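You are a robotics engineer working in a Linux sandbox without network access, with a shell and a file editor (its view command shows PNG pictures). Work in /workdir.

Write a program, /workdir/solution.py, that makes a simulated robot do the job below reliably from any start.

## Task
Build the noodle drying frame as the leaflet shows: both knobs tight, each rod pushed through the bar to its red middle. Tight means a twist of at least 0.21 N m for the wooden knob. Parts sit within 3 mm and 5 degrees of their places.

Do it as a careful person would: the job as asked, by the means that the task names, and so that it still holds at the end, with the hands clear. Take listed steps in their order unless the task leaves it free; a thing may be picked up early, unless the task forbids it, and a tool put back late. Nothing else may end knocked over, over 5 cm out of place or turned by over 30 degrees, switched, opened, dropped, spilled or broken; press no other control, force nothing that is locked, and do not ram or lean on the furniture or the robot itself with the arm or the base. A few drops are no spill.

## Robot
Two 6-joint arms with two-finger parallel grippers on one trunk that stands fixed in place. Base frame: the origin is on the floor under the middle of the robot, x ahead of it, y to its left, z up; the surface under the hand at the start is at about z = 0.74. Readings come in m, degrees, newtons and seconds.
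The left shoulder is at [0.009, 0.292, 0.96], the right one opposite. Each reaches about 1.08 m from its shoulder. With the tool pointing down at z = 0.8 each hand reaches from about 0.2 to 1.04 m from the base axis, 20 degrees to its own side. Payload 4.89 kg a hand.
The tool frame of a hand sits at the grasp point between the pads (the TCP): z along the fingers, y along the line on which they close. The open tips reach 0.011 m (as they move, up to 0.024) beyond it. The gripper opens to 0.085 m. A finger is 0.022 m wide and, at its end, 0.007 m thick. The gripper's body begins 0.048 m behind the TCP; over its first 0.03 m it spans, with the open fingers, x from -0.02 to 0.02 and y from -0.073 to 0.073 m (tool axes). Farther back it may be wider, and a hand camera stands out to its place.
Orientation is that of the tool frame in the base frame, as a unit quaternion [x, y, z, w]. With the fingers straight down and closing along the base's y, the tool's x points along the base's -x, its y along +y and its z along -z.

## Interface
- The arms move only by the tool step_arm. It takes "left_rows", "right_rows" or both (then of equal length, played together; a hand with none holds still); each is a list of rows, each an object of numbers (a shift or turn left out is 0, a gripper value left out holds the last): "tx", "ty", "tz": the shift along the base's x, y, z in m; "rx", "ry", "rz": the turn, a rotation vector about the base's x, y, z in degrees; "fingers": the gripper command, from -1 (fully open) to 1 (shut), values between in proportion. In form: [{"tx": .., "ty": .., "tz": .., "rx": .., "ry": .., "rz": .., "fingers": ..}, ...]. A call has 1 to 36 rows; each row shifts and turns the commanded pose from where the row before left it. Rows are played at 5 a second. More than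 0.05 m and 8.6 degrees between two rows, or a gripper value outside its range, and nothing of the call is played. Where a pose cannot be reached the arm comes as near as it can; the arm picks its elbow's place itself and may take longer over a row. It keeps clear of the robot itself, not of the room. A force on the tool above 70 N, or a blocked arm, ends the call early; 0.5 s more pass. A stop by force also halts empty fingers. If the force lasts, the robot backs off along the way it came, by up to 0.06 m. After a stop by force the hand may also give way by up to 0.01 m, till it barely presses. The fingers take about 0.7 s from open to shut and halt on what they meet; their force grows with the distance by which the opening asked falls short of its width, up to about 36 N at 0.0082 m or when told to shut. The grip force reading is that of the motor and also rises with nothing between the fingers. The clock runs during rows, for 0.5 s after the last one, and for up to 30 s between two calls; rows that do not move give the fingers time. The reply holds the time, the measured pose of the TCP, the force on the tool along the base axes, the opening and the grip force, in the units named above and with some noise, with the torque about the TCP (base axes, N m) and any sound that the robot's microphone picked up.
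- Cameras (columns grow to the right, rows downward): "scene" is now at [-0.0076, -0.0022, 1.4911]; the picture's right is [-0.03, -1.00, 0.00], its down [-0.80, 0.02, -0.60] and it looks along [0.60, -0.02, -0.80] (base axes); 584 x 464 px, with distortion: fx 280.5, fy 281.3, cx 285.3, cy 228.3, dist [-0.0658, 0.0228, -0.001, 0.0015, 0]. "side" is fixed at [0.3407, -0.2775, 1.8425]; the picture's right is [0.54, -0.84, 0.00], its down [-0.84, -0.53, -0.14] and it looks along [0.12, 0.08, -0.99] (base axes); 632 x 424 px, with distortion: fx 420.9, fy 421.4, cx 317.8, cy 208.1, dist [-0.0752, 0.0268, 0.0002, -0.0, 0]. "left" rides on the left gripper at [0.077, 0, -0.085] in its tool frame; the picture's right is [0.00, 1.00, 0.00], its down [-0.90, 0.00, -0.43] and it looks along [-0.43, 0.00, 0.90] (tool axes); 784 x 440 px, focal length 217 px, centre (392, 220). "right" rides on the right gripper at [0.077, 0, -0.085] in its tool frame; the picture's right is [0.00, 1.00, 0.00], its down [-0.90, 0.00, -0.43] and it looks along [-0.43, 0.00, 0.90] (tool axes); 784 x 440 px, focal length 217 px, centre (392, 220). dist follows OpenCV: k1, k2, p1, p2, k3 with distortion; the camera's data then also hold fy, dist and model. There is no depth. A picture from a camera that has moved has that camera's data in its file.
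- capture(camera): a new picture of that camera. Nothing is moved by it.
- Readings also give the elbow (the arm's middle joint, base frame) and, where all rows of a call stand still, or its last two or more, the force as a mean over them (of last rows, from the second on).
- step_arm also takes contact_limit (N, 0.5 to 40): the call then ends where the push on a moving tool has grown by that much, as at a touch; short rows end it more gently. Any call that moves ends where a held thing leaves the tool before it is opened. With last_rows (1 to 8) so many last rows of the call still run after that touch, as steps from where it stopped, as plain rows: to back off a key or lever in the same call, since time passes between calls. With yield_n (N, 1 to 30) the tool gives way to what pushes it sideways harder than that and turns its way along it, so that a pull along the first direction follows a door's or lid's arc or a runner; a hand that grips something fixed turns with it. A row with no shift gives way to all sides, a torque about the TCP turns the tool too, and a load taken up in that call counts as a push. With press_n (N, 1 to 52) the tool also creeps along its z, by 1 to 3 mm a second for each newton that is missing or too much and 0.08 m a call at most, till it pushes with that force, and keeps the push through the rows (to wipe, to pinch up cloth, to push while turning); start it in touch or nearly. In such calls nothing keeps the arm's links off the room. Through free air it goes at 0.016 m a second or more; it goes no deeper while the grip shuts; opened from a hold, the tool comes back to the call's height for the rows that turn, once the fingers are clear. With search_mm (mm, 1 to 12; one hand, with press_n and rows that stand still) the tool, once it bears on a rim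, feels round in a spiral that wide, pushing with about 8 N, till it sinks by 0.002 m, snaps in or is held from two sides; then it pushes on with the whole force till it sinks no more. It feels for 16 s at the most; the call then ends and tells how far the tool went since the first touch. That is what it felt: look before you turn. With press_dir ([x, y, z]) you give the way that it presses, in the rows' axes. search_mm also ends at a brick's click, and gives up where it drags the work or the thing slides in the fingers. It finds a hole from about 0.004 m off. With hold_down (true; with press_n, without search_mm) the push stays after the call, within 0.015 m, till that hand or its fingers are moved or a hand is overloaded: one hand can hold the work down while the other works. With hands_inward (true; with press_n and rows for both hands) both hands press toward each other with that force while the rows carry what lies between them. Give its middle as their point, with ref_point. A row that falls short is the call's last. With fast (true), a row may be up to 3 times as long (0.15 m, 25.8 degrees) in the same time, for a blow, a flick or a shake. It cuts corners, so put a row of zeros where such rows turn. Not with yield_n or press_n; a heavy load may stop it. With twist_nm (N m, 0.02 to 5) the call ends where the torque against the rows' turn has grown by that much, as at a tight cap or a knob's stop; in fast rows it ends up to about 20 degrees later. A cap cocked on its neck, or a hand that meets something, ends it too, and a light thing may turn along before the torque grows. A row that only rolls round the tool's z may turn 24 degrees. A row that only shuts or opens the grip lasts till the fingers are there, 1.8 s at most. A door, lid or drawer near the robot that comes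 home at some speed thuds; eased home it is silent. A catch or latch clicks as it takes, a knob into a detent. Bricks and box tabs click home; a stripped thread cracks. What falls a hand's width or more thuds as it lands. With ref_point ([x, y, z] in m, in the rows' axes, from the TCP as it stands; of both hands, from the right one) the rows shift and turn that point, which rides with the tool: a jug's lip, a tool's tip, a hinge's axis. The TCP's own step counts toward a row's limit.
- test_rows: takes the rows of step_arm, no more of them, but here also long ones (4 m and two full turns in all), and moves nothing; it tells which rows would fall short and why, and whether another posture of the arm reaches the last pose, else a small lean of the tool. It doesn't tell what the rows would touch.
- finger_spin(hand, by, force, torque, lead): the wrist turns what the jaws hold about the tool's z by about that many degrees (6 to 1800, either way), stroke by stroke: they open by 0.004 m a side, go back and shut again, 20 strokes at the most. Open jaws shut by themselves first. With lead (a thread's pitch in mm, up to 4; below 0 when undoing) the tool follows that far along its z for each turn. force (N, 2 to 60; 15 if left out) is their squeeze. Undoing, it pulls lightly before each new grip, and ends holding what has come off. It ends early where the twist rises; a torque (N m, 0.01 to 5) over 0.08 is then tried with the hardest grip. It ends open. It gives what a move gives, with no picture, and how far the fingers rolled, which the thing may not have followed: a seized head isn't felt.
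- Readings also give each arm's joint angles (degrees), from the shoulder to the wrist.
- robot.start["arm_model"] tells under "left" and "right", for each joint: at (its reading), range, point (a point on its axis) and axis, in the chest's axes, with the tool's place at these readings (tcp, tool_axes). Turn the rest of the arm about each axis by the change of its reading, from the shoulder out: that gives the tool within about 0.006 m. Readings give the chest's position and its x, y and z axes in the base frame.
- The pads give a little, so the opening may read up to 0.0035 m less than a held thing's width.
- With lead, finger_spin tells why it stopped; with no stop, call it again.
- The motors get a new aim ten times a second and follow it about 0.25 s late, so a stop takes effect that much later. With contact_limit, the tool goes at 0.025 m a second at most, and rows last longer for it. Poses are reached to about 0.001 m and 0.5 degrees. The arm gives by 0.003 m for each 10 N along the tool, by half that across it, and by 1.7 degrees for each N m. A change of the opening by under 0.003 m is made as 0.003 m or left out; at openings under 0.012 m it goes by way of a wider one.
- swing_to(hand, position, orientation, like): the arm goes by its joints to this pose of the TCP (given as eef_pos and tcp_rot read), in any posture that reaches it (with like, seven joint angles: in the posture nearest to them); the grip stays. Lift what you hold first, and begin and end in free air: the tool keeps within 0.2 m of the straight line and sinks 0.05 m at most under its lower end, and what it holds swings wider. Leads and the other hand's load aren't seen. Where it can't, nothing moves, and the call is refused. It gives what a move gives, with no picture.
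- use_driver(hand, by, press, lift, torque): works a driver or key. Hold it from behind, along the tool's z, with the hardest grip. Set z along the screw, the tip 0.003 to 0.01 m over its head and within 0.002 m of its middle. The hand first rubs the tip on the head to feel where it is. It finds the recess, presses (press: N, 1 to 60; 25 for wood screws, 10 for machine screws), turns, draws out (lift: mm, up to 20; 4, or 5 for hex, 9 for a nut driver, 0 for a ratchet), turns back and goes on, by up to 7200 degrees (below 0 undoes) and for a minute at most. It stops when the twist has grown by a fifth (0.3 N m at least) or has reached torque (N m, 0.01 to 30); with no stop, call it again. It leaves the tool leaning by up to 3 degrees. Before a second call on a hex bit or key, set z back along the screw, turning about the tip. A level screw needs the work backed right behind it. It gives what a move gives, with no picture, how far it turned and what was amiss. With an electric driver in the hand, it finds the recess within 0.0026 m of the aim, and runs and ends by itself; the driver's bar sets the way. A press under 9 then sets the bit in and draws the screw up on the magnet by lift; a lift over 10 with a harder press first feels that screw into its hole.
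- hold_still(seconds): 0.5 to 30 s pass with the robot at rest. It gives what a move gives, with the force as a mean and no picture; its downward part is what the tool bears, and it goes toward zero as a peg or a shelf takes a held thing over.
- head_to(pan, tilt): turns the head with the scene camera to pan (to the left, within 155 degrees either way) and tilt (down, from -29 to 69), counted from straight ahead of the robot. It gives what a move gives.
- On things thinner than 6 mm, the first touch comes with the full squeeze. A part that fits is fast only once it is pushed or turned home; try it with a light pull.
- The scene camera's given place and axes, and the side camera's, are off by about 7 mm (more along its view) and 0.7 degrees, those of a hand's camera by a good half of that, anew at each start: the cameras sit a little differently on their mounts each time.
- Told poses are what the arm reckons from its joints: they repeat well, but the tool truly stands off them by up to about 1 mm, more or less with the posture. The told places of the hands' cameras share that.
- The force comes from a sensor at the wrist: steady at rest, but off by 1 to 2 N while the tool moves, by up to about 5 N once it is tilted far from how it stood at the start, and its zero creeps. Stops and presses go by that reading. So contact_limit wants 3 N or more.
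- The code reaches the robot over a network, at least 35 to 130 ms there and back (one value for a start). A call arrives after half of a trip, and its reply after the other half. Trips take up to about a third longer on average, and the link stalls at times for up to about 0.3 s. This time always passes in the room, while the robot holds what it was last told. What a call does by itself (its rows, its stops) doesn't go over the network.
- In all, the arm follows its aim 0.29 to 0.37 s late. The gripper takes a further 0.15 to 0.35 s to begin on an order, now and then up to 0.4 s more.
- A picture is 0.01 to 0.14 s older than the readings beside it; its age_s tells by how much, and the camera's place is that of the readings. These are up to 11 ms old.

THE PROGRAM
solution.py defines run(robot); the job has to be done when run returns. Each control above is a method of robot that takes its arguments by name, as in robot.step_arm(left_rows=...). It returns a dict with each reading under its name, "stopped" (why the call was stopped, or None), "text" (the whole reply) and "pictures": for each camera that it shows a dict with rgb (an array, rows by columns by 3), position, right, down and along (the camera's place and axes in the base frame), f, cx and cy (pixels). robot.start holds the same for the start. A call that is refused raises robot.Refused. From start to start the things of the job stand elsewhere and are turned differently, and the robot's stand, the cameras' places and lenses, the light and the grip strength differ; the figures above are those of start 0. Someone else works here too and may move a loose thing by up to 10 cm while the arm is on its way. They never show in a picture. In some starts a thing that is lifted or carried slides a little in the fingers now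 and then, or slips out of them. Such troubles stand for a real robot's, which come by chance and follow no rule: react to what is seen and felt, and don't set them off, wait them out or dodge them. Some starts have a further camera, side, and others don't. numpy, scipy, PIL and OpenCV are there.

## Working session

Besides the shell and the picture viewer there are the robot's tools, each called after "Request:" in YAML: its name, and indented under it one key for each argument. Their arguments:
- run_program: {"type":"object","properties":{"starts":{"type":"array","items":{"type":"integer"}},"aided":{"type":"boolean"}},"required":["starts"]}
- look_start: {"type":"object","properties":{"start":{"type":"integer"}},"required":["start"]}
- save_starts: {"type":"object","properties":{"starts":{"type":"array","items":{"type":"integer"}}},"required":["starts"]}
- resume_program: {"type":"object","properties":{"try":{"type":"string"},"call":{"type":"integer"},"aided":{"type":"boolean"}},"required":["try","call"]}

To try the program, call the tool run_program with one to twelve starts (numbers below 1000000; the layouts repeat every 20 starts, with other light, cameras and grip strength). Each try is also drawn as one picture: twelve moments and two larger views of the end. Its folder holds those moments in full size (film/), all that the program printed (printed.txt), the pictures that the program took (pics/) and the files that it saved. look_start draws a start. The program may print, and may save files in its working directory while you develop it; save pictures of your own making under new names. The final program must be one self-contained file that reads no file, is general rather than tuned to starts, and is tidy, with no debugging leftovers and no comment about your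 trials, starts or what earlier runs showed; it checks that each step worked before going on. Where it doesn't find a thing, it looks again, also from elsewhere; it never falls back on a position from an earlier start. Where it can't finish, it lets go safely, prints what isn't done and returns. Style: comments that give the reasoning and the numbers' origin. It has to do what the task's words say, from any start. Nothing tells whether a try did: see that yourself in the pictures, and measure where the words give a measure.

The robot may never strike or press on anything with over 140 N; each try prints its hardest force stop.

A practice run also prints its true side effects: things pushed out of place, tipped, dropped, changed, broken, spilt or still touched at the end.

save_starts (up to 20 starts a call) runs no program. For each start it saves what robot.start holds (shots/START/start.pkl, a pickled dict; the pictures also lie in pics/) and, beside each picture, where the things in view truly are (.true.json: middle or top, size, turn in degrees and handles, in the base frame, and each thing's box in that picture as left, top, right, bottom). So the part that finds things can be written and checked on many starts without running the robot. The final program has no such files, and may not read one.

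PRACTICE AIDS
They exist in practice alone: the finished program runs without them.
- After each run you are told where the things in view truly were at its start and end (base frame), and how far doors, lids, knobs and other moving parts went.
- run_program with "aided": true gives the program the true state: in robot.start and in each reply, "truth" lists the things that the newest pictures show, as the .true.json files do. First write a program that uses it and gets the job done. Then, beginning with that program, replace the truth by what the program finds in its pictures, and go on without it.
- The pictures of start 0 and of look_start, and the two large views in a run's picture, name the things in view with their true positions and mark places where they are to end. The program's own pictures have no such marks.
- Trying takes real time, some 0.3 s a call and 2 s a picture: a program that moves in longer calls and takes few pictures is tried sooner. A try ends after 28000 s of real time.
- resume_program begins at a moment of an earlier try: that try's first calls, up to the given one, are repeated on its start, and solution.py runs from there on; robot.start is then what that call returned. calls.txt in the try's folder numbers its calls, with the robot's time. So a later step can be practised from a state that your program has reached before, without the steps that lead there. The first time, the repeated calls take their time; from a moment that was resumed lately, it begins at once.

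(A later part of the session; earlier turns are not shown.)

```bash
cd /workdir && cat src/c_vision.py src/e_scene.py
```

```text
# ----------------------------------------------------------------------------------- vision

BINS = 12           # edge directions, over the full circle
UNSEEN = 255        # in a distance map: behind the robot
GRAIN = 90.0        # an edge weaker than this, 9 % a pixel, may be the wood's grain
# Brightness, red against blue, and green against both. Hue counts more than brightness, so
# that the shadow along a part's foot does not pass for its edge.
CONTRAST = np.array([[0.33, 0.33, 0.33], [0.9, 0, -0.9], [0.4, -0.8, 0.4]], np.float32).T


class View:
    """A picture, where it was taken from, and the parts of the robot that stood in its way."""

    def __init__(self, picture, camera, mount, robot_solids):
        self.camera, self.mount, self.robot = camera, mount, robot_solids
        self.told = pose(picture['position'], aim(picture['along'], picture['down']))
        self.slack = Thing(T=pose())        # the arm stands a little off its told pose
        self.halo = 0.0                     # pixels by which blur widens every outline
        self.focal = np.array([picture['f'], picture.get('fy', picture['f'])])
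        self.centre = np.array([picture['cx'], picture['cy']]) - 0.5
        rgb = np.ascontiguousarray(picture['rgb'][..., :3])
        if picture.get('dist') is not None:
            lens = np.vstack([np.column_stack([np.diag(self.focal), self.centre]), Z])
            rgb = cv2.undistort(rgb, lens, np.array(picture['dist'], float))
        self.rgb = cv2.GaussianBlur(rgb.astype(np.float32), (0, 0), 0.6)
        self.size = np.array(rgb.shape[1::-1])
        self.edges = self.find_edges()

    def find_edges(self):
        """Edge pixels as (column, row, direction in bins, whether from warm to cold, strength).

        Ratios of colours depend neither on the exposure nor, across an edge, on the cast. The
        kit's woods are all warmer than the board and the table.
        """
        log = np.log(cv2.GaussianBlur(self.rgb, (0, 0), 0.6) + 20)
        dx, dy = (cv2.Sobel(log, -1, *order, scale=125) for order in ((1, 0), (0, 1)))
        channel = (dx ** 2 + dy ** 2).argmax(-1)[..., None]
        dx, dy = (np.take_along_axis(d, channel, -1)[..., 0] for d in (dx, dy))
        rows, columns = np.nonzero(cv2.Canny(dx.astype(np.int16), dy.astype(np.int16),
                                             22, 38, L2gradient=True))
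        warm = cv2.GaussianBlur(log @ np.float32([1.5, -1, -0.5]), (0, 0), 1.0)
        gradient = np.column_stack([dx[rows, columns], dy[rows, columns]])
        normal = unit(gradient)
        slope = dot(normal, np.column_stack([cv2.Sobel(warm, -1, *order, scale=1 / 8)[rows, columns]
                                             for order in ((1, 0), (0, 1))]))
        normal *= np.where(slope > 0, -1, 1)[:, None]
        direction = np.arctan2(normal[:, 1], normal[:, 0]) * BINS / (2 * np.pi)
        return columns, rows, direction, np.abs(slope) > 0.014, norm(gradient)

    @property
    def eye(self):
        return self.told @ self.mount.pose @ self.slack.pose

    def pixels(self, local):
        """Pixels of points that are given in the camera's frame."""
        return local[..., :2] / np.maximum(local[..., 2:], 1e-3) * self.focal + self.centre

    def inside(self, pixels, border=3):
        return np.all((pixels > border) & (pixels < self.size - 1 - border), -1)

    def colour(self, pixels):
        grid = pixels.astype(np.float32)
        return cv2.remap(self.rgb, grid[..., 0], grid[..., 1], cv2.INTER_CUBIC,
                         borderMode=cv2.BORDER_REPLICATE)

    def silhouette(self, solids):
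        mask, back = np.zeros(self.size[::-1], np.uint8), inv(self.eye)
        for solid in solids:
            corners = carry(back, solid.corners)
            front, rear = corners[corners[:, 2] > 0.01], corners[corners[:, 2] <= 0.01][:, None]
            if len(front) and solid.distance(self.eye[:3, 3]) > 0.012:
                cuts = rear + (front - rear) * (0.01 - rear[..., 2:]) / (front - rear)[..., 2:]
                outline = self.pixels(np.vstack([front, cuts.reshape(-1, 3)]))
                cv2.fillConvexPoly(mask, cv2.convexHull(outline.round().astype(np.int32)), 1)
        return mask

    def hidden(self, points, solids):
        """Which points lie behind the robot or behind one of the solids."""
        eye, hidden, both = self.eye[:3, 3], np.zeros(len(points), bool), solids + self.robot
        low, high = np.array([(solid.low, solid.high) for solid in both]).swapaxes(0, 1)
        middles = (low + high) / 2 - eye
        # A line has to meet the ball round a solid to meet the solid.
        near = dot(middles, middles) - (unit(points - eye) @ middles.T) ** 2 < \
            dot(high - low, high - low) / 4
        for k in np.flatnonzero(near.any(0)):
            which = near[:, k] & ~hidden
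            if which.any() and (k < len(solids) or both[k].distance(eye) > 0.012):
                hidden[which] = both[k].hides(eye, points[which],
                                              -0.0004 if k < len(solids) else 0.0005)
        return hidden

    def predict(self, thing, solids):
        """The thing's edge samples that should show: (index, pixel, normal, on the outline)."""
        shape, T = thing.shape, inv(self.eye) @ thing.pose
        eye = inv(T)[:3, 3]
        outline, seen = shape.seen(eye)
        local = carry(T, shape.points)
        # The two edges of a face that is seen nearly edge on blur into one.
        slant = np.min([np.where(f > 0, f, 1) for f in shape.facing(eye)], 0) / norm(local)
        seen &= ~shape.sharp | (slant * 0.025 * self.focal[0] / norm(local) > 2.5)
        seen &= (local[:, 2] > 0.02) & self.inside(self.pixels(local))
        seen &= norm(np.cross(shape.along, unit(shape.points - eye))) > 0.15
        index = np.flatnonzero(seen)
        index = index[~self.hidden(carry(thing.pose, shape.points[index]), solids)]
        pixels, normals = self.edge_normals(local[index], shape.along[index] @ T[:3, :3].T,
                                            (shape.n1 + shape.n2)[index] @ T[:3, :3].T)
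        return index, pixels, normals, outline[index]

    def edge_normals(self, local, along, outward):
        plane = np.cross(local, along)
        plane *= np.sign(dot(plane, outward) + 1e-12)[:, None]
        return self.pixels(local), unit(plane[:, :2])

    def match(self, pixels, normals, reach):
        """Offset of the likeliest edge along each normal, and its clearness from 0 to 1."""
        steps = np.arange(-reach - 1, reach + 1.1, 0.5)
        colours = self.colour(pixels[:, None] + steps[:, None] * normals[:, None])
        slope = norm((colours[:, 2:] - colours[:, :-2]) @ CONTRAST)
        contrast = slope / (norm(colours[:, 1:-1]) + 35)
        peak = (slope[:, 1:-1] >= slope[:, :-2]) & (slope[:, 1:-1] > slope[:, 2:])
        merit = peak * np.minimum(contrast[:, 1:-1], 0.12) * np.exp(-(steps[2:-2] / reach) ** 2)
        best, row = merit.argmax(1), np.arange(len(pixels))
        a, b, c = (slope[row, best + k] for k in range(3))
        between = np.clip((a - c) / np.minimum(a - 2 * b + c, -1e-6) / 2, -0.5, 0.5)
        clear = (contrast[row, best + 1] / 0.025) ** 4 * peak[row, best]
        return steps[best + 2] + between / 2, clear / (1 + clear)

    def chart(self, known):
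        """The edges that no known thing explains: (their warm pixels, distance maps).

        There is a map for each direction from warm to cold, and one for each direction of any
        edge. They hold quarters of a pixel.
        """
        solids = solids_of(known)
        covered = self.silhouette(self.robot + solids_of(t for t in known if t.kind == 'leaflet'))
        explained = np.zeros_like(covered)
        for thing in known:
            _, pixels, normals, _ = self.predict(thing, solids)
            half = normals[:, ::-1] * [1, -1] * (6 if thing.kind == 'board' else 3)
            cv2.polylines(explained, np.stack([pixels - half, pixels + half], 1).round()
                          .astype(np.int32), False, 1, 3)
        covered = cv2.dilate(covered, np.ones((5, 5), np.uint8))
        columns, rows, direction, warm, strength = self.edges
        # The grain of the known wooden things is fainter than the edge of a part on them.
        wood = self.silhouette(solids_of(t for t in known if t.kind != 'board'))[rows, columns]
        new = ((covered | explained)[rows, columns] == 0) & (strength > GRAIN * wood)
        maps = []
        for k in range(BINS + BINS // 2):
            period = BINS if k < BINS else BINS // 2
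            off = np.abs((direction - k + period / 2) % period - period / 2)
            chosen = new & (off < 0.85) & (warm | (k >= BINS))
            blank = np.ones_like(covered)
            blank[rows[chosen], columns[chosen]] = 0
            quarters = np.minimum(4 * cv2.distanceTransform(blank, cv2.DIST_L2, 3), UNSEEN - 1)
            maps.append(np.where(covered, UNSEEN, quarters).astype(np.uint8))
        heading = direction * 2 * np.pi / BINS
        seeds = np.column_stack([columns, rows, np.cos(heading), np.sin(heading)])[new & warm]
        return (seeds[:, :2], seeds[:, 2:]), np.array(maps)

    def rate(self, thing, poses, maps, blur, stride):
        """How much of the thing's edges each pose lays on edges of the picture."""
        shape, T = thing.shape, (inv(self.eye) @ poses).astype(np.float32)
        outline, seen = shape.seen(inv(T)[:, :3, 3], stride)
        which, index = np.nonzero(seen)
        R = T[which, :3, :3]
        local, along, outward = (np.einsum('nij,nj->ni', R, v[::stride].astype(np.float32)[index])
                                 for v in (shape.points, shape.along, shape.n1 + shape.n2))
        local += T[which, :3, 3]
        pixels, normals = self.edge_normals(local, along, outward)
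        keep = self.inside(pixels) & (local[:, 2] > 0.02)
        which, index, (u, v) = which[keep], index[keep], np.rint(pixels[keep]).astype(int).T
        direction = np.rint(np.arctan2(normals[keep, 1], normals[keep, 0]) * BINS / (2 * np.pi))
        direction = direction.astype(int)
        worth = np.exp(-0.5 * (np.arange(256) / 4 / blur) ** 2) - 0.25
        worth[UNSEEN] = 0
        plain = worth[maps[BINS + direction % (BINS // 2), v, u]]
        wooden = outline[which, index] & (thing.kind != 'leaflet')
        signed = np.where(wooden, worth[maps[direction % BINS, v, u]], plain)
        return np.bincount(which, plain + signed, len(poses)) * stride / 2


def breed(thing, views, maps, poses, vary, blurs):
    """Keep the best poses and vary them by less and less; returns poses, the best first."""
    for k, blur in enumerate(blurs):
        if k:
            scale = blur / blurs[0] * RNG.uniform(0.1, 1, (500, 1))
            poses = np.concatenate([poses, vary(poses[RNG.integers(0, len(poses), 500)], scale)])
        stride = 1 + len(thing.shape.points) // (120 if k == 0 else 300)
        marks = sum(view.rate(thing, poses, m, blur, stride) for view, m in zip(views, maps))
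        poses = poses[np.argsort(-marks)[:500]]
        # An early favourite is often a partial match, so a pose drops back for each better
        # one that is much like it.
        alike = (norm(poses[:, None, :3, 3] - poses[:, :3, 3]) < 0.02) & \
            (poses[:, :3, 2] @ poses[:, :3, 2].T > 0.9)
        poses = poses[np.argsort(np.arange(len(poses)) + 60 * np.tril(alike, -1).sum(1))[:24]]
    return poses


def belief(shift, spin, axes=np.eye(3)):
    """The information matrix of a pose that is known to `shift` and `spin` along some axes."""
    both = np.kron(np.eye(2), axes)
    sigma = np.concatenate([np.broadcast_to(shift, 3), np.broadcast_to(spin, 3)])
    return both @ np.diag(sigma ** -2.0) @ both.T


def fit(views, things, beliefs, solids, reaches=(3, 2, 1.5)):
    """Least squares of edge offsets over the poses in `beliefs` ({thing: information}).

    Those may be things in view, camera mounts and the views' slacks. `solids()` tells what
    can hide an edge. Each thing gets `match`, the share of its visible edges that the
    pictures bear out, and `shown`, how many samples that is of.
    """
    free = {thing: 6 * k for k, thing in enumerate(beliefs)}
    anchors = {thing: thing.pose if thing.anchor is None else thing.anchor for thing in free}
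    size = 6 * len(free) + len(views)
    prior = np.diag(np.full(size, 0.3 ** -2))           # a halo is about 0.3 px
    for thing, k in free.items():
        prior[k:k + 6, k:k + 6] = beliefs[thing]
    for reach in reaches:
        blocks, obstacles = [], solids()
        for (v, view), thing in itertools.product(enumerate(views), things):
            index, pixels, normals, outline = view.predict(thing, obstacles)
            if not len(index):
                continue
            offset, clear = view.match(pixels, normals, reach)
            points = carry(thing.pose, thing.shape.points[index])
            local = carry(inv(view.eye), points)
            pull = normals * view.focal / local[:, 2:]
            pull = np.column_stack([pull, -dot(pull, local[:, :2]) / local[:, 2]])
            J = np.zeros((len(index), size))
            J[:, 6 * len(free) + v] = outline
            for body in (view.mount, view.slack):
                if body in free:
                    J[:, free[body]:][:, :6] = -np.hstack([pull, np.radians(np.cross(local, pull))])
            if thing in free:
                pull = pull @ view.eye[:3, :3].T
                J[:, free[thing]:][:, :6] = np.hstack(
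                    [pull, np.radians(np.cross(points - thing.pose[:3, 3], pull))])
            blocks.append((J, offset - view.halo * outline, clear,
                           np.full(len(index), things.index(thing))))
        if not blocks:
            blocks = [(np.zeros((0, size)), np.zeros(0), np.zeros(0), np.zeros(0, int))]
        J, offset, clear, owner = map(np.concatenate, zip(*blocks))
        gone = np.concatenate([change(anchors[t], t.pose) for t in free] +
                              [[view.halo for view in views]])
        step = np.zeros(size)
        for scale in (reach / 2, reach / 3, reach / 4):
            # Neighbouring samples err together, so each counts as good to one pixel only.
            weight = clear / (1 + ((offset - J @ step) / scale) ** 2) ** 2
            information = J.T @ (J * weight[:, None]) + prior
            step = np.linalg.solve(information, J.T @ (weight * offset) - prior @ gone)
        for thing, k in free.items():
            thing.pose = changed(thing.pose, step[k:k + 6])
        for view, more in zip(views, step[6 * len(free):]):
            view.halo += more
    borne_out = clear * (np.abs(offset - J @ step) < 0.9)
    for k, thing in enumerate(things):
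        thing.shown = np.sum(owner == k)
        thing.match = borne_out[owner == k].sum() / max(thing.shown, 1)


def slacks(views):
    """The task puts the tool within about 1 mm of its told pose."""
    return {view.slack: belief(0.0005, 0.06) for view in views}
< truncated lines 266-336 >
... *_, t in tried):
            thing.pose = T
            fit(views, [thing], {thing: resting(thing)}, lambda: solids_of(known + [thing]))
            mark = sum(view.rate(thing, thing.pose[None], m, 1.2, 1)[0]
                       for view, m in zip(views, maps))
            tried.append((mark, thing.match, thing.shown, thing.pose))
    _, thing.match, thing.shown, thing.pose = max(tried, key=lambda t: t[0])
    if thing.kind == 'knob' and abs(thing.pose[2, 2]) > 0.98:      # on either end it stands level
        thing.pose = pose(thing.pose[:3, 3], aim(thing.pose[2, 2] * Z, thing.pose[:3, 1]))


def track(thing, views, known, pivot, spread, slide=0.0):
    """Put a thing where it fits best near its pose, give or take `spread` about a pivot pose.

    It may also have gone by up to `slide` along its length, which only its ends and marks show.
    """
    maps = [view.chart(known)[1] for view in views]

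    def vary(parents, scale):
        step = RNG.normal(size=(len(parents), 6)) * spread * scale
        return pivot @ changed(pose(), step) @ inv(pivot) @ parents

    poses = vary(np.tile(thing.pose, (2000, 1, 1)), np.linspace(0, 1.6, 2000)[:, None])
    thing.pose = breed(thing, views, maps, poses, lambda parents, scale: vary(parents, scale / 2),
                       (4, 3, 2, 1.5, 1.2))[0]
    if slide:
        shifts = np.arange(-slide, slide, 0.001)
        poses = thing.pose @ pose(shifts[:, None] * Z)
        marks = sum(view.rate(thing, poses, m, 1.5, 1) for view, m in zip(views, maps))
        # Each centimetre costs one sample, so that it stays put where nothing tells.
        thing.pose = poses[np.argmax(marks - np.abs(shifts) / 0.01)]


def register(view, base):
    """Turn and shift a view, as far as its mount may be off, until it shows the base in place."""
    shown = Thing('base', base.pose)
    track(shown, [view], [], view.eye, np.repeat([0.005, 0.6], 3))
    fit([view], [shown], {shown: belief(0.005, 1.0)}, shown.solids)
    view.slack.pose = inv(view.told @ view.mount.pose) @ base.pose @ inv(shown.pose) @ view.eye
    return shown.match


# -------------------------------------------------------------------------------- the table

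SIDE = {'left': np.array([1, 1, 1]), 'right': np.array([1, -1, 1])}
# Where the left camera looks, from the base's middle, and from where; the right one mirrors it.
# The headings differ, and the last view is taken upright with the hand laid far over, so that
# no error of the mount can pass for a shift of the things.
SURVEY = [([0.03, 0.17, 0], [-0.19, 0.05, 0.27]), ([0.08, 0.12, 0], [0.03, -0.16, 0.29]),
          ([0.06, 0.20, 0], [0.0, 0.20, 0.28]), ([0.03, 0.08, 0], [-0.06, 0.17, 0.24])]
OUTSKIRTS = [([0.28, 0.25, 0], [-0.10, 0.05, 0.33]), ([0.05, 0.50, 0], [-0.10, -0.08, 0.30]),
             ([-0.12, 0.20, 0], [0.0, 0.10, 0.32]), ([0.15, 0.0, 0], [0.10, 0.20, 0.30]),
             ([0.0, 0.0, 0], [-0.22, 0.03, 0.14])]
GOOD = 0.7          # share of its edges that a thing must show to be found anew,
FAIR = 0.5          # and where it is expected; chance fits reach about this much
CLEARLY = 10        # edge samples by which a far-off fit has to beat the expected one
MOVED = 0.11        # the task's 10 cm by which someone may move a loose thing, and a little more


class Bench(Rig):
    """What the robot knows of the table: it finds the parts and keeps track of them."""

    def __init__(self, robot):
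        super().__init__(robot)
        self.base, self.board, self.leaflet = map(Thing, ('base', 'board', 'leaflet'))
        self.parts = [Thing(kind) for kind in ['bar'] + 2 * ['post'] + 6 * ['rod'] + 2 * ['knob']]
        self.things = [self.base, self.board, self.leaflet] + self.parts
        self.table_z = TABLE_Z
        self.steadying = False      # the left hand holds the frame
        self.tried = []             # (hand, tool pose) of the goes at the present step

    def known(self, *but):
        return [thing for thing in self.things if thing.pose is not None and thing not in but]

    def lying(self):
        return [part for part in self.parts if not part.site and not part.hand]

    def ground(self, *but):
        return Ground(self.table_z, [t for t in self.known(*but) if not t.hand])

    def spot(self, offset):
        """A point at an offset from the base's middle, along the robot's axes."""
        return self.base.pose[:3, 3] + offset

    def parking(self, hand):
        """Beside the board, above all that stands on the table and out of the other's way."""
        return pose([0.5, self.spot(0.47 * SIDE[hand])[1], 1.1], aim(-Z, Y))

    def park(self, hand):
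        self.travel(hand, self.parking(hand))

    def surroundings(self, hand, part):
        """What a hand will have to avoid with a part, once the other is parked or steadies."""
        other = OTHER[hand]
        if self.steadying:
            return self.obstacles(hand, [part])
        parked = self.arms[other].guard(self.parking(other), JAW)
        return self.obstacles(hand, [part, other]) + parked

    def find_base(self):
        """Find the base before any arm moves, with whichever camera shows it."""
        pan, tilt = self.state['head pan, tilt']
        for camera, glance in [('scene', 0), ('left', 0), ('right', 0), ('scene', 20),
                               ('scene', -20)]:
            if glance:
                self.call('head_to', pan=pan + glance, tilt=tilt)
            if self.seek(self.base, [self.picture(camera)], Ground(TABLE_Z + BOARD_THICK, [])):
                self.base.pose = self.base.pose @ turn(Z, 0 if self.base.pose[0, 0] > 0 else 180)
                return
        raise Trouble('the base is nowhere to be seen')

    def furnish(self):
        """Boxes for the room, as the pictures show it round the board."""
        x, y, _ = self.base.pose[:3, 3]
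        boxes = [((0.1, 2), 2, (0, self.table_z)),                  # table
                 ((-2, x - 0.74), 2, (0, 2)),                       # the wall behind the robot
                 ((-0.5, 0.165), 0.7, (0, 0.8)),                    # the robot's own stand
                 ((-0.2, -0.02), 0.05, (0.8, 1.7))]                 # its neck
        for side in (1, -1):
            boxes += [(2, (y + side * 0.78, side * 2), (0, 2)),                 # side wall
                      ((x + 0.3, 2), (y + side * 0.55, side * 2), (0, 2))]      # pots and shelf
        if self.leaflet.pose is None:
            boxes.append(((x + 0.22, 2), (-2, y + 0.1), (0, 1.02)))     # wherever it may stand
        self.room = [Solid(box(*ranges)) for ranges in boxes]

    def survey(self):
        """Calibrate both hand cameras on the base and the board, then find the parts."""
        for thing in self.things:
            thing.pose = None
        self.find_base()
        self.furnish()
        for hand in HANDS:
            self.glide(hand, shifted(self.tcp(hand), max(1.1 - self.tcp(hand)[2, 3], 0) * Z))
        views = []
        for hand in HANDS[::-1]:
            for k, (target, offset) in enumerate(SURVEY, 1):
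                if self.watch(hand, self.spot(target * SIDE[hand]), offset * SIDE[hand],
                              upright=k == len(SURVEY)):
                    views.append(self.picture(hand))
            self.park(hand)
        self.calibrate(views, self.picture('scene'))

    def calibrate(self, views, overview):
        views = [view for view in views if register(view, self.base) > 0.5]
        if {view.camera for view in views} != set(HANDS):
            raise Trouble('the hand cameras do not show the base')
        # The task's errors of the mounts; the base and the board lie level.
        level = belief([0.02, 0.02, 0.005], [0.3, 0.3, 3])
        beliefs = {self.mounts[hand]: belief(0.004, 0.4) for hand in HANDS}
        beliefs.update({self.base: level, **slacks(views)})
        fit(views, [self.base], beliefs, self.base.solids)
        self.board.pose = self.base.pose @ BOARD_ON_BASE
        beliefs[self.board] = level
        fit(views, [self.base, self.board], beliefs, lambda: solids_of(self.known()), (5, 3, 2))
        self.table_z = self.board.pose[2, 3] - BOARD_THICK / 2
        register(overview, self.base)
        for some in ([overview], [overview], views):
            if self.leaflet.pose is None:
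                self.seek(self.leaflet, some, Ground(self.table_z, []))
        self.furnish()
        for part in self.parts:
            self.seek(part, views, self.ground())
        beliefs.update({part: resting(part) for part in self.parts if part.pose is not None})
        fit(views, self.known(self.leaflet), beliefs, lambda: solids_of(self.known()), (2, 1.5))

    def seek(self, thing, views, ground, radius=np.inf):
        """Search the views for a thing; it counts as lost unless they bear it out well."""
        others = self.known(thing)
        thing.anchor = None
        search(thing, views, others, ground, thing.last, radius)
        thing.missed = thing.match < GOOD or thing.shown < len(thing.shape.points) / 20 or gaps(
            carry(thing.pose, thing.shape.points)[None], solids_of(others))[0] < -0.004
        if thing.missed:
            thing.pose = None
        return not thing.missed

    def examine(self, part, close):
        """Look from one side after another at the place where a part was, until it shows.

        From close by, the way that a knob lies is plain. From farther off, the pictures also
        cover where a part may have been moved or have rolled to.
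        """
        was = part.pose
        part.last = part.last if was is None else was
        target = np.append(part.last[:2, 3], self.table_z + 0.03)
        hand = 'left' if target[1] > self.spot(0)[1] - 0.03 else 'right'
        self.park(OTHER[hand])
        offset, views = np.array([-0.105, 0, 0.09] if close else [-0.13, 0, 0.24]), []
        for heading in (10, -80, 100, 170):
            if self.watch(hand, target, carry(turn(Z, heading * SIDE[hand][1]), offset[None])):
                views.append(self.picture(hand))
                if len(views) > 1 and self.seek(part, views[-2:], self.ground(part),
                                                0.06 if close else 0.4):
                    return True
                part.pose = was         # the hand still keeps clear of that place
        part.pose, part.missed = None, True
        return False

    def hunt(self, part):
        """Look for a part round the place where it was, then all over the table."""
        if (part.pose is not None or part.last is not None) and self.examine(part, close=False):
            return
        part.last = None
        for hand in HANDS:
            self.park(OTHER[hand])
            views = []
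            for target, offset in SURVEY[:3] + OUTSKIRTS:
                if self.watch(hand, self.spot(target * SIDE[hand]), offset * SIDE[hand]):
                    views.append(self.picture(hand))
                    if len(views) > 1 and self.seek(part, views[-2:], self.ground()):
                        return
        part.missed = False             # until it is needed

    def doubt(self, thing):
        """Anchor a thing where it should be. Returns a frame, and along and about its axes how
        far the thing may have drifted from there, and how far it may have jumped."""
        if thing.hand:          # flat between the pads, where it can slide and swivel
            tool = self.tcp(thing.hand)
            slid = change(thing.gripped, thing.in_hand) * [1, 0, 1, 0, 1, 0]
            thing.anchor = tool @ changed(thing.gripped, slid)
            return tool, [1e-3, 4e-4, 1e-3, 0.4, 1, 0.4], [5e-3, 4e-4, 5e-3, 0.4, 6, 0.4]
        thing.anchor, frame = thing.pose, pose(thing.pose[:3, 3])
        if thing.site:          # with the frame's play; only posts and bar sink home by themselves
            short = thing.site.misfit(thing.pose)[0] * (thing.kind in ROUND)
            thing.anchor = thing.site.nearest(thing.pose, short)
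            drift = [2e-3, 1e-3, 1e-3, 0.7, 0.7, 1.5]
            return frame, drift, [0.01 if thing.kind == 'rod' else 3e-3, 1e-3, 3e-3, 1, 1, 1.5]
        if thing is self.base:
            return frame, [1e-3, 1e-3, 2e-4, 0.02, 0.02, 0.2], None
        return frame, [2e-3, 2e-3, 1e-3, 0.7, 0.7, 2], [8e-3, 8e-3, 1e-3, 0.7, 0.7, 5]

    def compare(self, views, focus):
        """Bring the poses up to date with some views; returns the things that they do not show.

        Things in focus may have jumped, but that is only believed if it fits clearly better.
        The others must lie within a few pixels, and they tie the views to the table.
        """
        def solids():
            return solids_of(self.known())

        things, beliefs = self.known(self.leaflet), slacks(views)
        doubts = {t: self.doubt(t) for t in things if t in focus or t.site or t is self.base}
        for thing, (frame, drift, _) in doubts.items():
            beliefs[thing] = belief(drift[:3], drift[3:], frame[:3, :3])
        fit(views, things, beliefs, solids)
        for thing in focus:
            (frame, _, jump), rival = doubts[thing], copy.copy(thing)
            others, wide = self.known(thing), belief(jump[:3], jump[3:], frame[:3, :3])
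            track(rival, views, others, frame, np.array(jump),
                  0 if thing.site or thing.kind == 'knob' else MOVED)
            fit(views, [rival], {rival: wide}, lambda: solids_of(others + [rival]))
            if rival.proof > thing.proof + CLEARLY:
                thing.pose, beliefs[thing] = rival.pose, wide
                fit(views, things, beliefs, solids)
        for part in self.parts:
            if part.hand and part.match > FAIR:
                part.in_hand = inv(self.tcp(part.hand)) @ part.pose
            elif part.hand:
                part.pose = self.tcp(part.hand) @ part.in_hand
        return [thing for thing in things if thing.shown > 50 and thing.match < 0.3]

    def look(self, hands, *focus):
        """Compare with new pictures, and take note of what is no longer where it was."""
        for thing in self.compare([self.picture(hand) for hand in hands], focus):
            if thing in self.lying():
                thing.missed = True
            elif thing is self.base:
                raise Trouble('the base is not where it was')

    def follow_frame(self, views):
        """Find the base again after it has been moved; what it carries has gone along."""
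        was = self.base.last = self.base.pose
        carried = {part: inv(was) @ part.pose for part in self.parts if part.site}
        for part in carried:
            part.pose = None
        if not self.seek(self.base, views, Ground(self.table_z + BOARD_THICK, []), 0.35):
            self.base.pose = was
        heading = (angle(was[:3, 0], self.base.pose[:3, 0], Z) + 90) % 180 - 90
        self.base.pose = changed(was, np.array([*(self.base.pose - was)[:2, 3], 0, 0, 0, heading]))
        for part, place in carried.items():
            part.pose = self.base.pose @ place
```

```bash
cd /workdir && cat src/g_job.py; cat dev.py
```

```text
# ---------------------------------------------------------------------------------- the job

TORQUE = 0.3        # N m; the task's 0.21, with ample room for the sensor's error,
ENOUGH = 0.24       # and with the least room, 0.03, for a grip that cannot do more
PLACED = 0.0024, 3  # what counts as in place: inside the task's 3 mm and 5 degrees
TRIES = 10          # for each place
TROUBLES = 25       # in all
KNOCKS = 3          # unforeseen contacts, after which it is safer to stop


class Job(Bench):
    """The leaflet's steps, each checked before the next."""

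    def __init__(self, robot):
        super().__init__(robot)
        posts = [Site('post', y, self) for y in (-POST_Y, POST_Y)]
        self.bar = Site('bar', 0, self, *posts)
        self.sites = (posts + [self.bar]
                      + [Site('knob', post.y, self, post, self.bar) for post in posts]
                      + [Site('rod', y, self, self.bar) for y in ROD_YS])
        self.surveyed = False

    def held(self):
        return self.load('left') or self.load('right')

    def undone(self):
        return [site for site in self.sites if not site.done]

    def build(self):
        """Work through the places; after any trouble, take stock and go on from there."""
        for _ in range(TROUBLES):
            try:
                if self.surveyed:
                    self.take_stock()
                else:
                    self.survey()
                    self.surveyed = True
                while self.undone():
                    site = self.undone()[0]
                    site.tries += 1
                    if site.tries > TRIES:
                        return
                    self.work_on(site)
                    if site.done:
                        self.tried = []
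                    if not self.undone():
                        self.take_stock()
                return
            except Trouble as trouble:
                print(trouble)
                if self.knocks >= KNOCKS:
                    return

    def work_on(self, site):
        part = self.held()
        # A grip that has failed before gets one more go, then the part is taken anew.
        if part and (part.kind != site.kind or site.tries % 2):
            self.put_down(part)
        if not (site.kind == 'knob' and site.part):
            part = self.held() or self.fetch(site)
            if not part:
                return
            hand = part.hand
            if site.kind == 'rod':
                self.push_rod(part, site)
            else:
                self.push_down(part, site)
            if site.kind == 'knob':
                self.start_thread(part)
            self.let_go(part)
        if site.kind == 'knob':
            self.tighten(site)
        else:
            self.back_off(hand)
            self.verify(HANDS, site)
            if not self.steadying:
                self.park(OTHER[hand])

    # -------------------------------------------------------------------------------- checking

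    def judge(self, site):
        """Go by the last pictures: is a part in its place, only near it, or not there at all?"""
        part = site.part
        if any(other.part and site in other.supports for other in self.sites):
            return              # it carries something, which is judged instead
        if part.match < FAIR:
            part.lose()
            return
        off = norm(change(part.pose, site.nearest(part.pose)).reshape(2, 3))
        site.checked = all(off < PLACED) and (site.tight or site.kind != 'knob')

    def verify(self, hands, site):
        self.look(hands, site.part)
        if site.part.match > FAIR:
            self.judge(site)
        if not site.done:
            raise Trouble(f'the {site} does not show in its place')

    def take_stock(self):
        """Get both hands off the frame, and look at all of it from both sides."""
        if self.held():
            self.withdraw(self.held())
        self.stop_steadying()
        free = [hand for hand in HANDS if not self.load(hand)]
        for hand in free:
            self.watch(hand, self.spot(0.15 * Z), [-0.14, 0.14, 0.25] * SIDE[hand])
        views = [self.picture(hand) for hand in HANDS]
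        fitted = [site for site in self.sites if site.part]
        self.compare(views, [])
        if self.base.match < FAIR:
            self.follow_frame(views)
        for thing in self.compare(views, [site.part for site in fitted]):
            thing.missed = thing in self.lying()
        for site in fitted[::-1]:
            self.judge(site)
        for hand in free:
            self.park(hand)

    # ------------------------------------------------------------------------------ picking up

    def fetch(self, site):
        """Pick up a part for a place. If it has to be turned on the board first, do only that."""
        parts = self.candidates(site)
        for part in parts:
            if part.kind == 'knob' and not self.examine(part, close=True):
                raise Trouble('the knob is not where it was')
            plan = choose(self, part, site)
            if plan and site.kind == 'rod' and not self.steadying:
                self.steady()
                plan = choose(self, part, site)
            if plan:
                return self.pick(part, plan)
        self.stop_steadying()
        for part in parts:
            plan = choose(self, part, Spot(self))
            if plan:
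                return self.put_down(self.pick(part, plan))
        raise Trouble(f'no {site.kind} can be gripped')

    def candidates(self, site):
        """The parts that could go to a place, the nearest first.

        Any part that has been missed is looked for first, as a hand might run into it.
        """
        if site.part:
            return [site.part]
        parts = [part for part in self.lying() if part.kind == site.kind]
        parts[0].missed |= all(part.pose is None for part in parts)
        for part in self.lying():
            if part.missed:
                self.stop_steadying()
                self.hunt(part)
        parts = [part for part in parts if part.pose is not None]
        if not parts:
            raise Trouble(f'no {site.kind} is to be seen')
        return sorted(parts, key=lambda part: norm(part.pose[:3, 3] - site.pose()[:3, 3]))

    def pick(self, part, plan):
        hand, was = plan.hand, part.pose
        if not self.steadying:
            self.park(OTHER[hand])
        self.tried.append((hand, was @ plan.hold))
        self.jaws(hand, min(self.width(hand), LOOK_WIDTH))
        self.travel(hand, shifted(was @ plan.hold, HOVER * Z))
        # It may have been moved meanwhile, and from here it shows best.
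        self.jaws(hand, LOOK_WIDTH)
        self.look([hand], part)
        if part.match < (FAIR + GOOD) / 2:
            part.missed = not part.site
            raise Trouble(f'the {part.kind} is not where it was')
        if norm((part.pose - was)[:3, 3]) > MARGIN:         # the grip has to be planned anew
            raise Trouble(f'the {part.kind} has been moved')
        if part.kind in ROUND:
            part.pose = pose(part.pose[:3, 3], aim(part.pose[:3, 2], was[:3, 1]))
        tool = part.pose @ plan.hold
        if self.clearance(hand, tool[None], self.obstacles(hand, [part]), plan.opening)[0] < 0.0005:
            raise Trouble(f'no room for the fingers at the {part.kind}')
        self.jaws(hand, plan.opening)
        self.glide(hand, shifted(tool, 0.035 * Z))
        touched = self.feel(hand, tool)
        if norm(self.tcp(hand)[:3, 3] - tool[:3, 3]) < 0.004:
            if touched:
                self.glide(hand, shifted(self.tcp(hand), 0.002 * Z))
            self.jaws(hand, 0)
        # The pads give by about half a millimetre.
        if abs(self.width(hand) - plan.width + 0.0005) > 0.0025:
            self.jaws(hand, plan.opening)
            self.glide(hand, shifted(tool, HOVER * Z))
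            part.missed = not part.site
            raise Trouble(f'the fingers have missed the {part.kind}')
        part.hand, part.missed = hand, False
        part.gripped, part.in_hand = inv(plan.hold), inv(self.tcp(hand)) @ part.pose
        if part.site:
            site = part.site
            site.entry = shifted(tool, (site.misfit(part.pose)[0] - site.length) * site.way())
        else:
            part.last = part.pose
            self.glide(hand, shifted(self.tcp(hand), HOVER * Z))
            self.look([hand], part)
        return part

    # ------------------------------------------------------------------------------ letting go

    def let_go(self, part):
        hand, part.hand, part.anchor = part.hand, None, None
        self.jaws(hand, self.width(hand) + RELEASE)

    def back_off(self, hand):
        self.glide(hand, self.tcp(hand) @ pose(-0.05 * Z), speed=0.4)

    def put_down(self, part):
        hand, spot = part.hand, Spot(self)
        plan = choose(self, part, spot)
        if not plan:
            raise Trouble(f'nowhere to put the {part.kind} down')
        self.travel(hand, shifted(plan.target @ plan.hold, (spot.length + SET_BACK) * Z))
        self.look([hand], part)
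        tool = plan.target @ inv(part.in_hand)
        self.feel(hand, shifted(tool, spot.length * Z))
        self.feel(hand, shifted(tool, -0.01 * Z), limit=3)
        self.let_go(part)
        self.back_off(hand)
        self.look([hand], part)

    # --------------------------------------------------------------------------------- fitting

    def tool_for(self, part, site, back):
        """The tool pose that puts a held part on its way in, `back` short of its place."""
        goal = site.nearest(part.pose, back)
        # The arm cannot turn by less than about half a degree, so a finer error stays.
        if site.misfit(part.pose)[2] < 0.35:
            goal = shifted(part.pose, (site.leading(goal) - site.leading(part.pose)).mean(0))
        return goal @ inv(part.in_hand)

    def withdraw(self, part):
        """Draw a held part out of the frame the way it went in; if it sticks, leave it there."""
        hand = part.hand
        if part.site and self.feel(hand, part.site.entry, limit=12):
            self.let_go(part)
            self.back_off(hand)
            raise Trouble(f'the {part.kind} sticks')
        part.site = None

    def present(self, part, site):
        """Hold a part at the beginning of its way in, with the other camera looking on."""
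        hand = part.hand
        self.withdraw(part)
        plan = choose(self, part, site)
        if not plan:
            self.put_down(part)
            raise Trouble(f'the {part.kind} cannot be fitted as it was held')
        tool = plan.target @ plan.hold
        self.tried.append((hand, tool))
        self.travel(hand, shifted(tool, -(site.length + SET_BACK) * site.way()))
        if site.kind != 'rod':
            # The pads fix the part across the jaws; what is unsure shows best along that line.
            mouth = site.pose()[:3, 3] - {'post': 0.09, 'bar': 0, 'knob': 0.008}[site.kind] * Z
            across, distance = tool[:3, 1], 0.24 if site.kind == 'bar' else 0.15
            wishes = distance * unit(np.array([side * across + 0.35 * Z + skew * np.cross(across, Z)
                                               for side in (1, -1) for skew in (0.5, -0.5)]))
            later = [solid for T in (tool, tool @ pose(-0.05 * Z))
                     for solid in self.arms[hand].guard(T, plan.width + RELEASE)]
            if not self.watch(OTHER[hand], mouth, wishes, also=later):
                self.watch(OTHER[hand], mouth, 1.8 * wishes, also=later)
        self.line_up(part, site)

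    def line_up(self, part, site):
        for k in range(6):
            self.look(HANDS, part)
            if part.match < FAIR:
                raise Trouble(f'the {part.kind} does not show clearly in the fingers')
            short, aside, turned = site.misfit(part.pose)
            # The arm lands within about half a millimetre; the chamfers are 1.3 mm or wider.
            if aside < 0.0006 + 0.0002 * k and turned < 0.7 + 0.1 * k \
                    and abs(short - site.length) < 0.003:
                part.site, site.entry = site, self.tcp(part.hand)
                site.checked = site.tight = False
                return
            self.feel(part.hand, self.tool_for(part, site, site.length))
        raise Trouble(f'the {part.kind} does not line up')

    def push_down(self, part, site):
        """Lower a part until it bears, and see that it has gone all the way."""
        rest = THREAD if site.kind == 'knob' else 0
        self.present(part, site)
        for _ in range(3):
            self.feel(part.hand, self.tool_for(part, site, rest - 0.005), limit=6)
            self.look(HANDS, part)
            short, aside, _ = site.misfit(part.pose)
            # Caught on a rim, a post or the bar is at least 15 mm short, and a knob is aside.
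            if part.match > FAIR and short < rest + 0.003 and aside < (0.002 if rest else 0.004):
                return
            self.withdraw(part)
            self.line_up(part, site)
        raise Trouble(f'the {part.kind} does not go home')

    # ----------------------------------------------------------------------------------- knobs

    def start_thread(self, knob):
        """Give a knob its first turn in one grip, about its own axis and under a light push."""
        hand = knob.hand
        self.park(OTHER[hand])
        start, axis = self.tcp(hand), pose(knob.pose[:3, 3])
        turns = np.arange(7.5, 160 - self.arms[hand].solve(start)[0][5], 7.5)
        # 1.2 mm of the arm's give is about 4 N.
        poses = shifted(axis @ turn(-Z, turns) @ inv(axis) @ start,
                        -(0.0012 + 0.001 * turns[:, None] / 360) * Z)
        clear = self.clearance(hand, poses, self.obstacles(hand), self.width(hand)) > 0
        self.play(hand, poses[np.cumprod(clear) > 0], twist_nm=TORQUE)

    def tighten(self, site):
        knob = site.part
        hand = min(HANDS, key=lambda h: norm(self.tcp(h)[:3, 3] - knob.pose[:3, 3]))
        self.park(OTHER[hand])
        seat, height = site.pose()[:3, 3], max(site.misfit(knob.pose)[0], 0)

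        def over_stud(height):
            # The fingertips reach just under the knob's head.
            return pose(seat + (0.014 + height) * Z, aim(-Z, self.tcp(hand)[:3, 1]))

        if norm(self.tcp(hand)[:3, 3] - over_stud(height)[:3, 3]) > 0.02:
            self.travel(hand, over_stud(height + HOVER))
            self.jaws(hand, 0.05)
        slips = []      # the twists at which the fingers have slid on the knob
        # Three goes of two turns draw it home; the others are for strokes that slip.
        for _ in range(7):
            self.feel(hand, over_stud(height))
            reply = self.call('finger_spin', hand=hand, by=720, force=20, torque=TORQUE, lead=1.0)
            height = max(height - reply.get('fingers rolled', 0) / 360 * 0.001, 0)
            stop = reply['stopped'] or ''
            slips += map(float, re.findall(r'slip, at about ([0-9.]+) N m', stop))
            site.tight = 'the torque asked for' in stop or (len(slips) > 2 and max(slips) >= ENOUGH)
            if site.tight or (stop and 'slip, at' not in stop):
                break
        knob.pose = site.nearest(knob.pose, height)
        self.jaws(hand, LOOK_WIDTH)
        self.glide(hand, shifted(self.tcp(hand), 0.035 * Z))
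        if not site.tight:
            raise Trouble(f'the {site} is not tight yet')
        self.verify([hand], site)

    # ------------------------------------------------------------------------------------ rods

    def steady(self):
        """Hold the bar's end with the left hand, whose camera then looks across the rods' holes.

        The posts only stand in their mortises, so a rod that rubs would tip the frame.
        """
        def grip(lean):
            bar = self.bar.stands()
            z = -np.cos(np.radians(lean)) * Z + np.sin(np.radians(lean)) * bar[:3, 2]
            return pose(carry(bar, np.array([-0.158 * Z]))[0] - 0.014 * z, aim(z, -bar[:3, 0]))

        for lean in (55, 65, 45):
            way_in = grip(lean) @ pose([0 * Z, -0.02 * Z, -0.045 * Z])
            if self.clearance('left', way_in, self.obstacles('left', ['right']),
                              0.05).min() > TIGHT_GAP:
                break
        else:
            raise Trouble('the frame cannot be steadied')
        if not self.load('right'):
            self.park('right')
        self.jaws('left', 0.05)
        self.travel('left', way_in[-1])
        self.look(['left'])
        self.steadying = True
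        if self.feel('left', grip(lean)):
            raise Trouble('the fingers have met the frame')
        self.jaws('left', 0.022)
        if abs(self.width('left') - 2 * BAR_HALF) > 0.003:
            raise Trouble('the fingers have missed the bar')

    def stop_steadying(self):
        if self.steadying:
            self.jaws('left', 0.05)
            self.steadying = False
            self.back_off('left')

    def thread_rod(self, rod, site):
        """Push a rod through in stages, giving way to whatever presses it sideways."""
        hand, way = rod.hand, site.way()
        free = self.force(hand)
        goal = self.tool_for(rod, site, 0)
        for _ in range(14):
            short = (goal[:3, 3] - self.tcp(hand)[:3, 3]) @ way
            if short < 0.0008:
                return
            step = min(short, 0.02 if short > site.length - 0.035 else 0.045)
            self.feel(hand, shifted(goal, (step - short) * way), limit=4.5)
            push = self.force(hand) - free
            if push @ way < -8:         # rubbing takes about 2 N
                break
            push -= (push @ way) * way
            if norm(push) > 0.8:
                goal = shifted(goal, push / 5000)       # the arm gives by about 1 mm for 5 N
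        raise Trouble('the rod sticks')

    def push_rod(self, rod, site):
        if not self.steadying:
            self.steady()
        if not rod.site:
            self.present(rod, site)
        self.thread_rod(rod, site)
        for _ in range(4):
            self.look(HANDS, rod)
            short = site.misfit(rod.pose)[0]
            if rod.match > FAIR and abs(short) < 0.001:
                return
            self.feel(rod.hand, shifted(self.tcp(rod.hand), short * site.way()))
        raise Trouble('the rod does not come to its middle')

    # --------------------------------------------------------------------------------- the end

    def leave(self):
        """Put down what is held and take both hands away, as far as that can be done."""
        steps = [lambda: self.held() and self.withdraw(self.held()),
                 lambda: self.held() and self.put_down(self.held()),
                 self.stop_steadying, lambda: self.park('right'), lambda: self.park('left')]
        for step in steps if self.surveyed else ():
            try:
                step()
            except Trouble as trouble:
                print(f'on leaving: {trouble}')


def run(robot):
    job = Job(robot)
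    try:
        job.build()
    except Exception as error:      # whatever it is, the hands still have to let go safely
        print(f'given up: {error!r}')
    job.leave()
    undone = ', '.join(map(str, job.undone()))
    print(f'not done: {undone}' if undone else 'the frame is built')
import sys,time; sys.path.insert(0,'/workdir')
import glob
for f in sorted(glob.glob('/workdir/src/*.py')): exec(compile(open(f).read(),f,'exec'))
from tools import *
np.set_printoptions(precision=4,suppress=True,linewidth=170)
NAMES={'frame post':'post','holed bar':'bar','drying rod':'rod','wooden knob':'knob','frame base':'base','noodle frame board':'board','noodle drying frame leaflet':'leaflet'}
def tcp(d,h): return pose(d[h+'_eef_pos'],Rotation.from_quat(d[h+'_tcp_rot']).as_matrix())
def mkview(p,d,A,mounts):
    cam=min(HANDS,key=lambda h:norm(p['position']-np.array(d[h+'_eef_pos'])))
    if 'dist' in p: cam='scene'
    return View(p,cam,mounts[cam],[s for h in HANDS for s in A[h].solids(tcp(d,h),d[h+'_gripper_width'])])
def draw(view,things,k=2,crop=None,robot=False,dots=True):
    im=np.clip(view.rgb,0,255).astype(np.uint8)
    if robot:
        m=view.silhouette(view.robot); im[cv2.morphologyEx(m,cv2.MORPH_GRADIENT,np.ones((2,2),np.uint8))>0]=(0,255,255)
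    im=cv2.resize(im,None,fx=k,fy=k,interpolation=cv2.INTER_CUBIC)
    S=solids_of(things)
    for t in things:
        if t.pose is None: continue
        i,px,n,o=view.predict(t,S)
        if not len(i): continue
        off,cl=view.match(px,n,1.5); ok=cl*(abs(off-view.halo*o)<.9)>.5
        for u,g in zip((px+.5)*k-.5,ok): cv2.circle(im,tuple(np.rint(u*16).astype(int)),8 if k<4 else 16,(0,255,0) if g else (255,0,255),-1,cv2.LINE_8,4)
    if crop is not None:
        c,w,h=crop
        if len(c)==3: c=view.pixels(carry(inv(view.eye),np.array([c])))[0]
        im=cv2.getRectSubPix(im,(w,h),tuple(map(float,np.rint((np.array(c)+.5)*k))))
    return im
def err(t,T):
    c=[x for x in T if NAMES[x['name']]==t.kind]
    if not c or t.pose is None: return None
    x=min(c,key=lambda x:norm(np.array(x['centre'])-t.pose[:3,3]))
    return (t.pose[:3,3]-x['centre'])*1e3, x['tilt'], angle(t.pose[:3,2],Z)
def true_things(T):
    out=[]
    for x in T:
        k=NAMES[x['name']]; c=np.array(x['centre'])
        if k in('base','leaflet'): R=turn(Z,x['yaw']+90)
        elif k=='board': R=pose(); c=c*[1,1,0]+[0,0,.747]
        elif k=='bar': R=turn(Z,x['yaw']+90)@turn(X,90)
        elif k=='knob': R=turn(Z,x['yaw'])@turn(X,x['tilt'])
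        else: R=turn(Z,x['yaw']+90)@turn(Y,x['tilt'])
        out.append(Thing(k,pose(c)@R))
    return out

class Still:
    def __init__(s,start): s.start=start
    def capture(s,camera): return dict(s.start,pictures={camera:s.start['pictures'][camera]})
    def head_to(s,**k): return s.start
class Done(Exception): pass
def readlog(run):
    f=open(glob.glob(f'/workdir/runs/{run}/log.pkl')[0],'rb'); out=[]
    while True:
        try: out.append(pickle.load(f))
        except EOFError: return out
def logviews(L,b):
    V=[]
    for name,k,r in L[1:]:
        b.state.update(r)
        if name=='capture':
            c=k['camera']; V.append(View(r['pictures'][c],c,b.mounts[c],[s for h in HANDS for s in b.body(h)]))
    return V
def fake_base(b,T):
    b.base.pose=[t for t in true_things(T) if t.kind=='base'][0].pose
def readlog(run):
    f=open(glob.glob(f'/workdir/runs/{run}/log.pkl')[0],'rb'); out=[]
    while True:
        try: out.append(pickle.load(f))
        except EOFError: return out
def unpack(p):
    return p if p['rgb'].ndim==3 else dict(p,rgb=cv2.imdecode(p['rgb'],1))
def moves(run,thr=0.003,kinds=None):
    L=readlog(run); last={}
    for name,k,r in L:
        by={}
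        for x in r.get('truth',[]): by.setdefault(NAMES[x['name']],[]).append(x)
        for kind,xs in by.items():
            if kinds and kind not in kinds: continue
            for x in xs:
                old=last.get(kind,[])
                if not any(norm(np.array(o['centre'])-x['centre'])<thr and abs(o['tilt']-x['tilt'])<3 for o in old):
                    print(r.get('n',0),name,r.get('t'),kind,x['centre'],x['yaw'],x['tilt']); last.setdefault(kind,[]).append(x)
_w=open('/workdir/tmp/dev_job.py').read()
exec(_w[_w.index('def dump_state'):_w.index('def true_err')])
class Replay:
    """Serves the logged pictures from call n on."""
    Refused=RuntimeError
    def __init__(s,L,first): s.L={r.get('n',0):(name,k,r) for name,k,r in L}; s.start=first; s.n=0; s.truth=None
    def capture(s,camera):
        for n in range(s.n+1,s.n+4):
            name,k,r=s.L[n]
            if name=='capture' and k['camera']==camera: break
        else: raise KeyError
        s.n=n; s.truth=r.get('truth'); return dict(r,pictures={camera:unpack(r['pictures'][camera])})
_logs={}
def at_look(run,n,cls=None):
    folder=glob.glob(f'/workdir/runs/{run}')[0]
    if run not in _logs: _logs.clear(); _logs[run]=readlog(run)
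    r=Replay(_logs[run],pickle.load(open(folder+'/first.pkl','rb'))); j=(cls or Job)(r)
    d,hands,focus=pickle.load(open(f'{folder}/look_{n}.pkl','rb')); load_state(j,d); r.n=n
    return j,hands,[j.things[k] for k in focus]
def looks(run): return sorted(int(f.split('_')[-1][:-4]) for f in glob.glob(f'/workdir/runs/{run}/look_*.pkl'))
```

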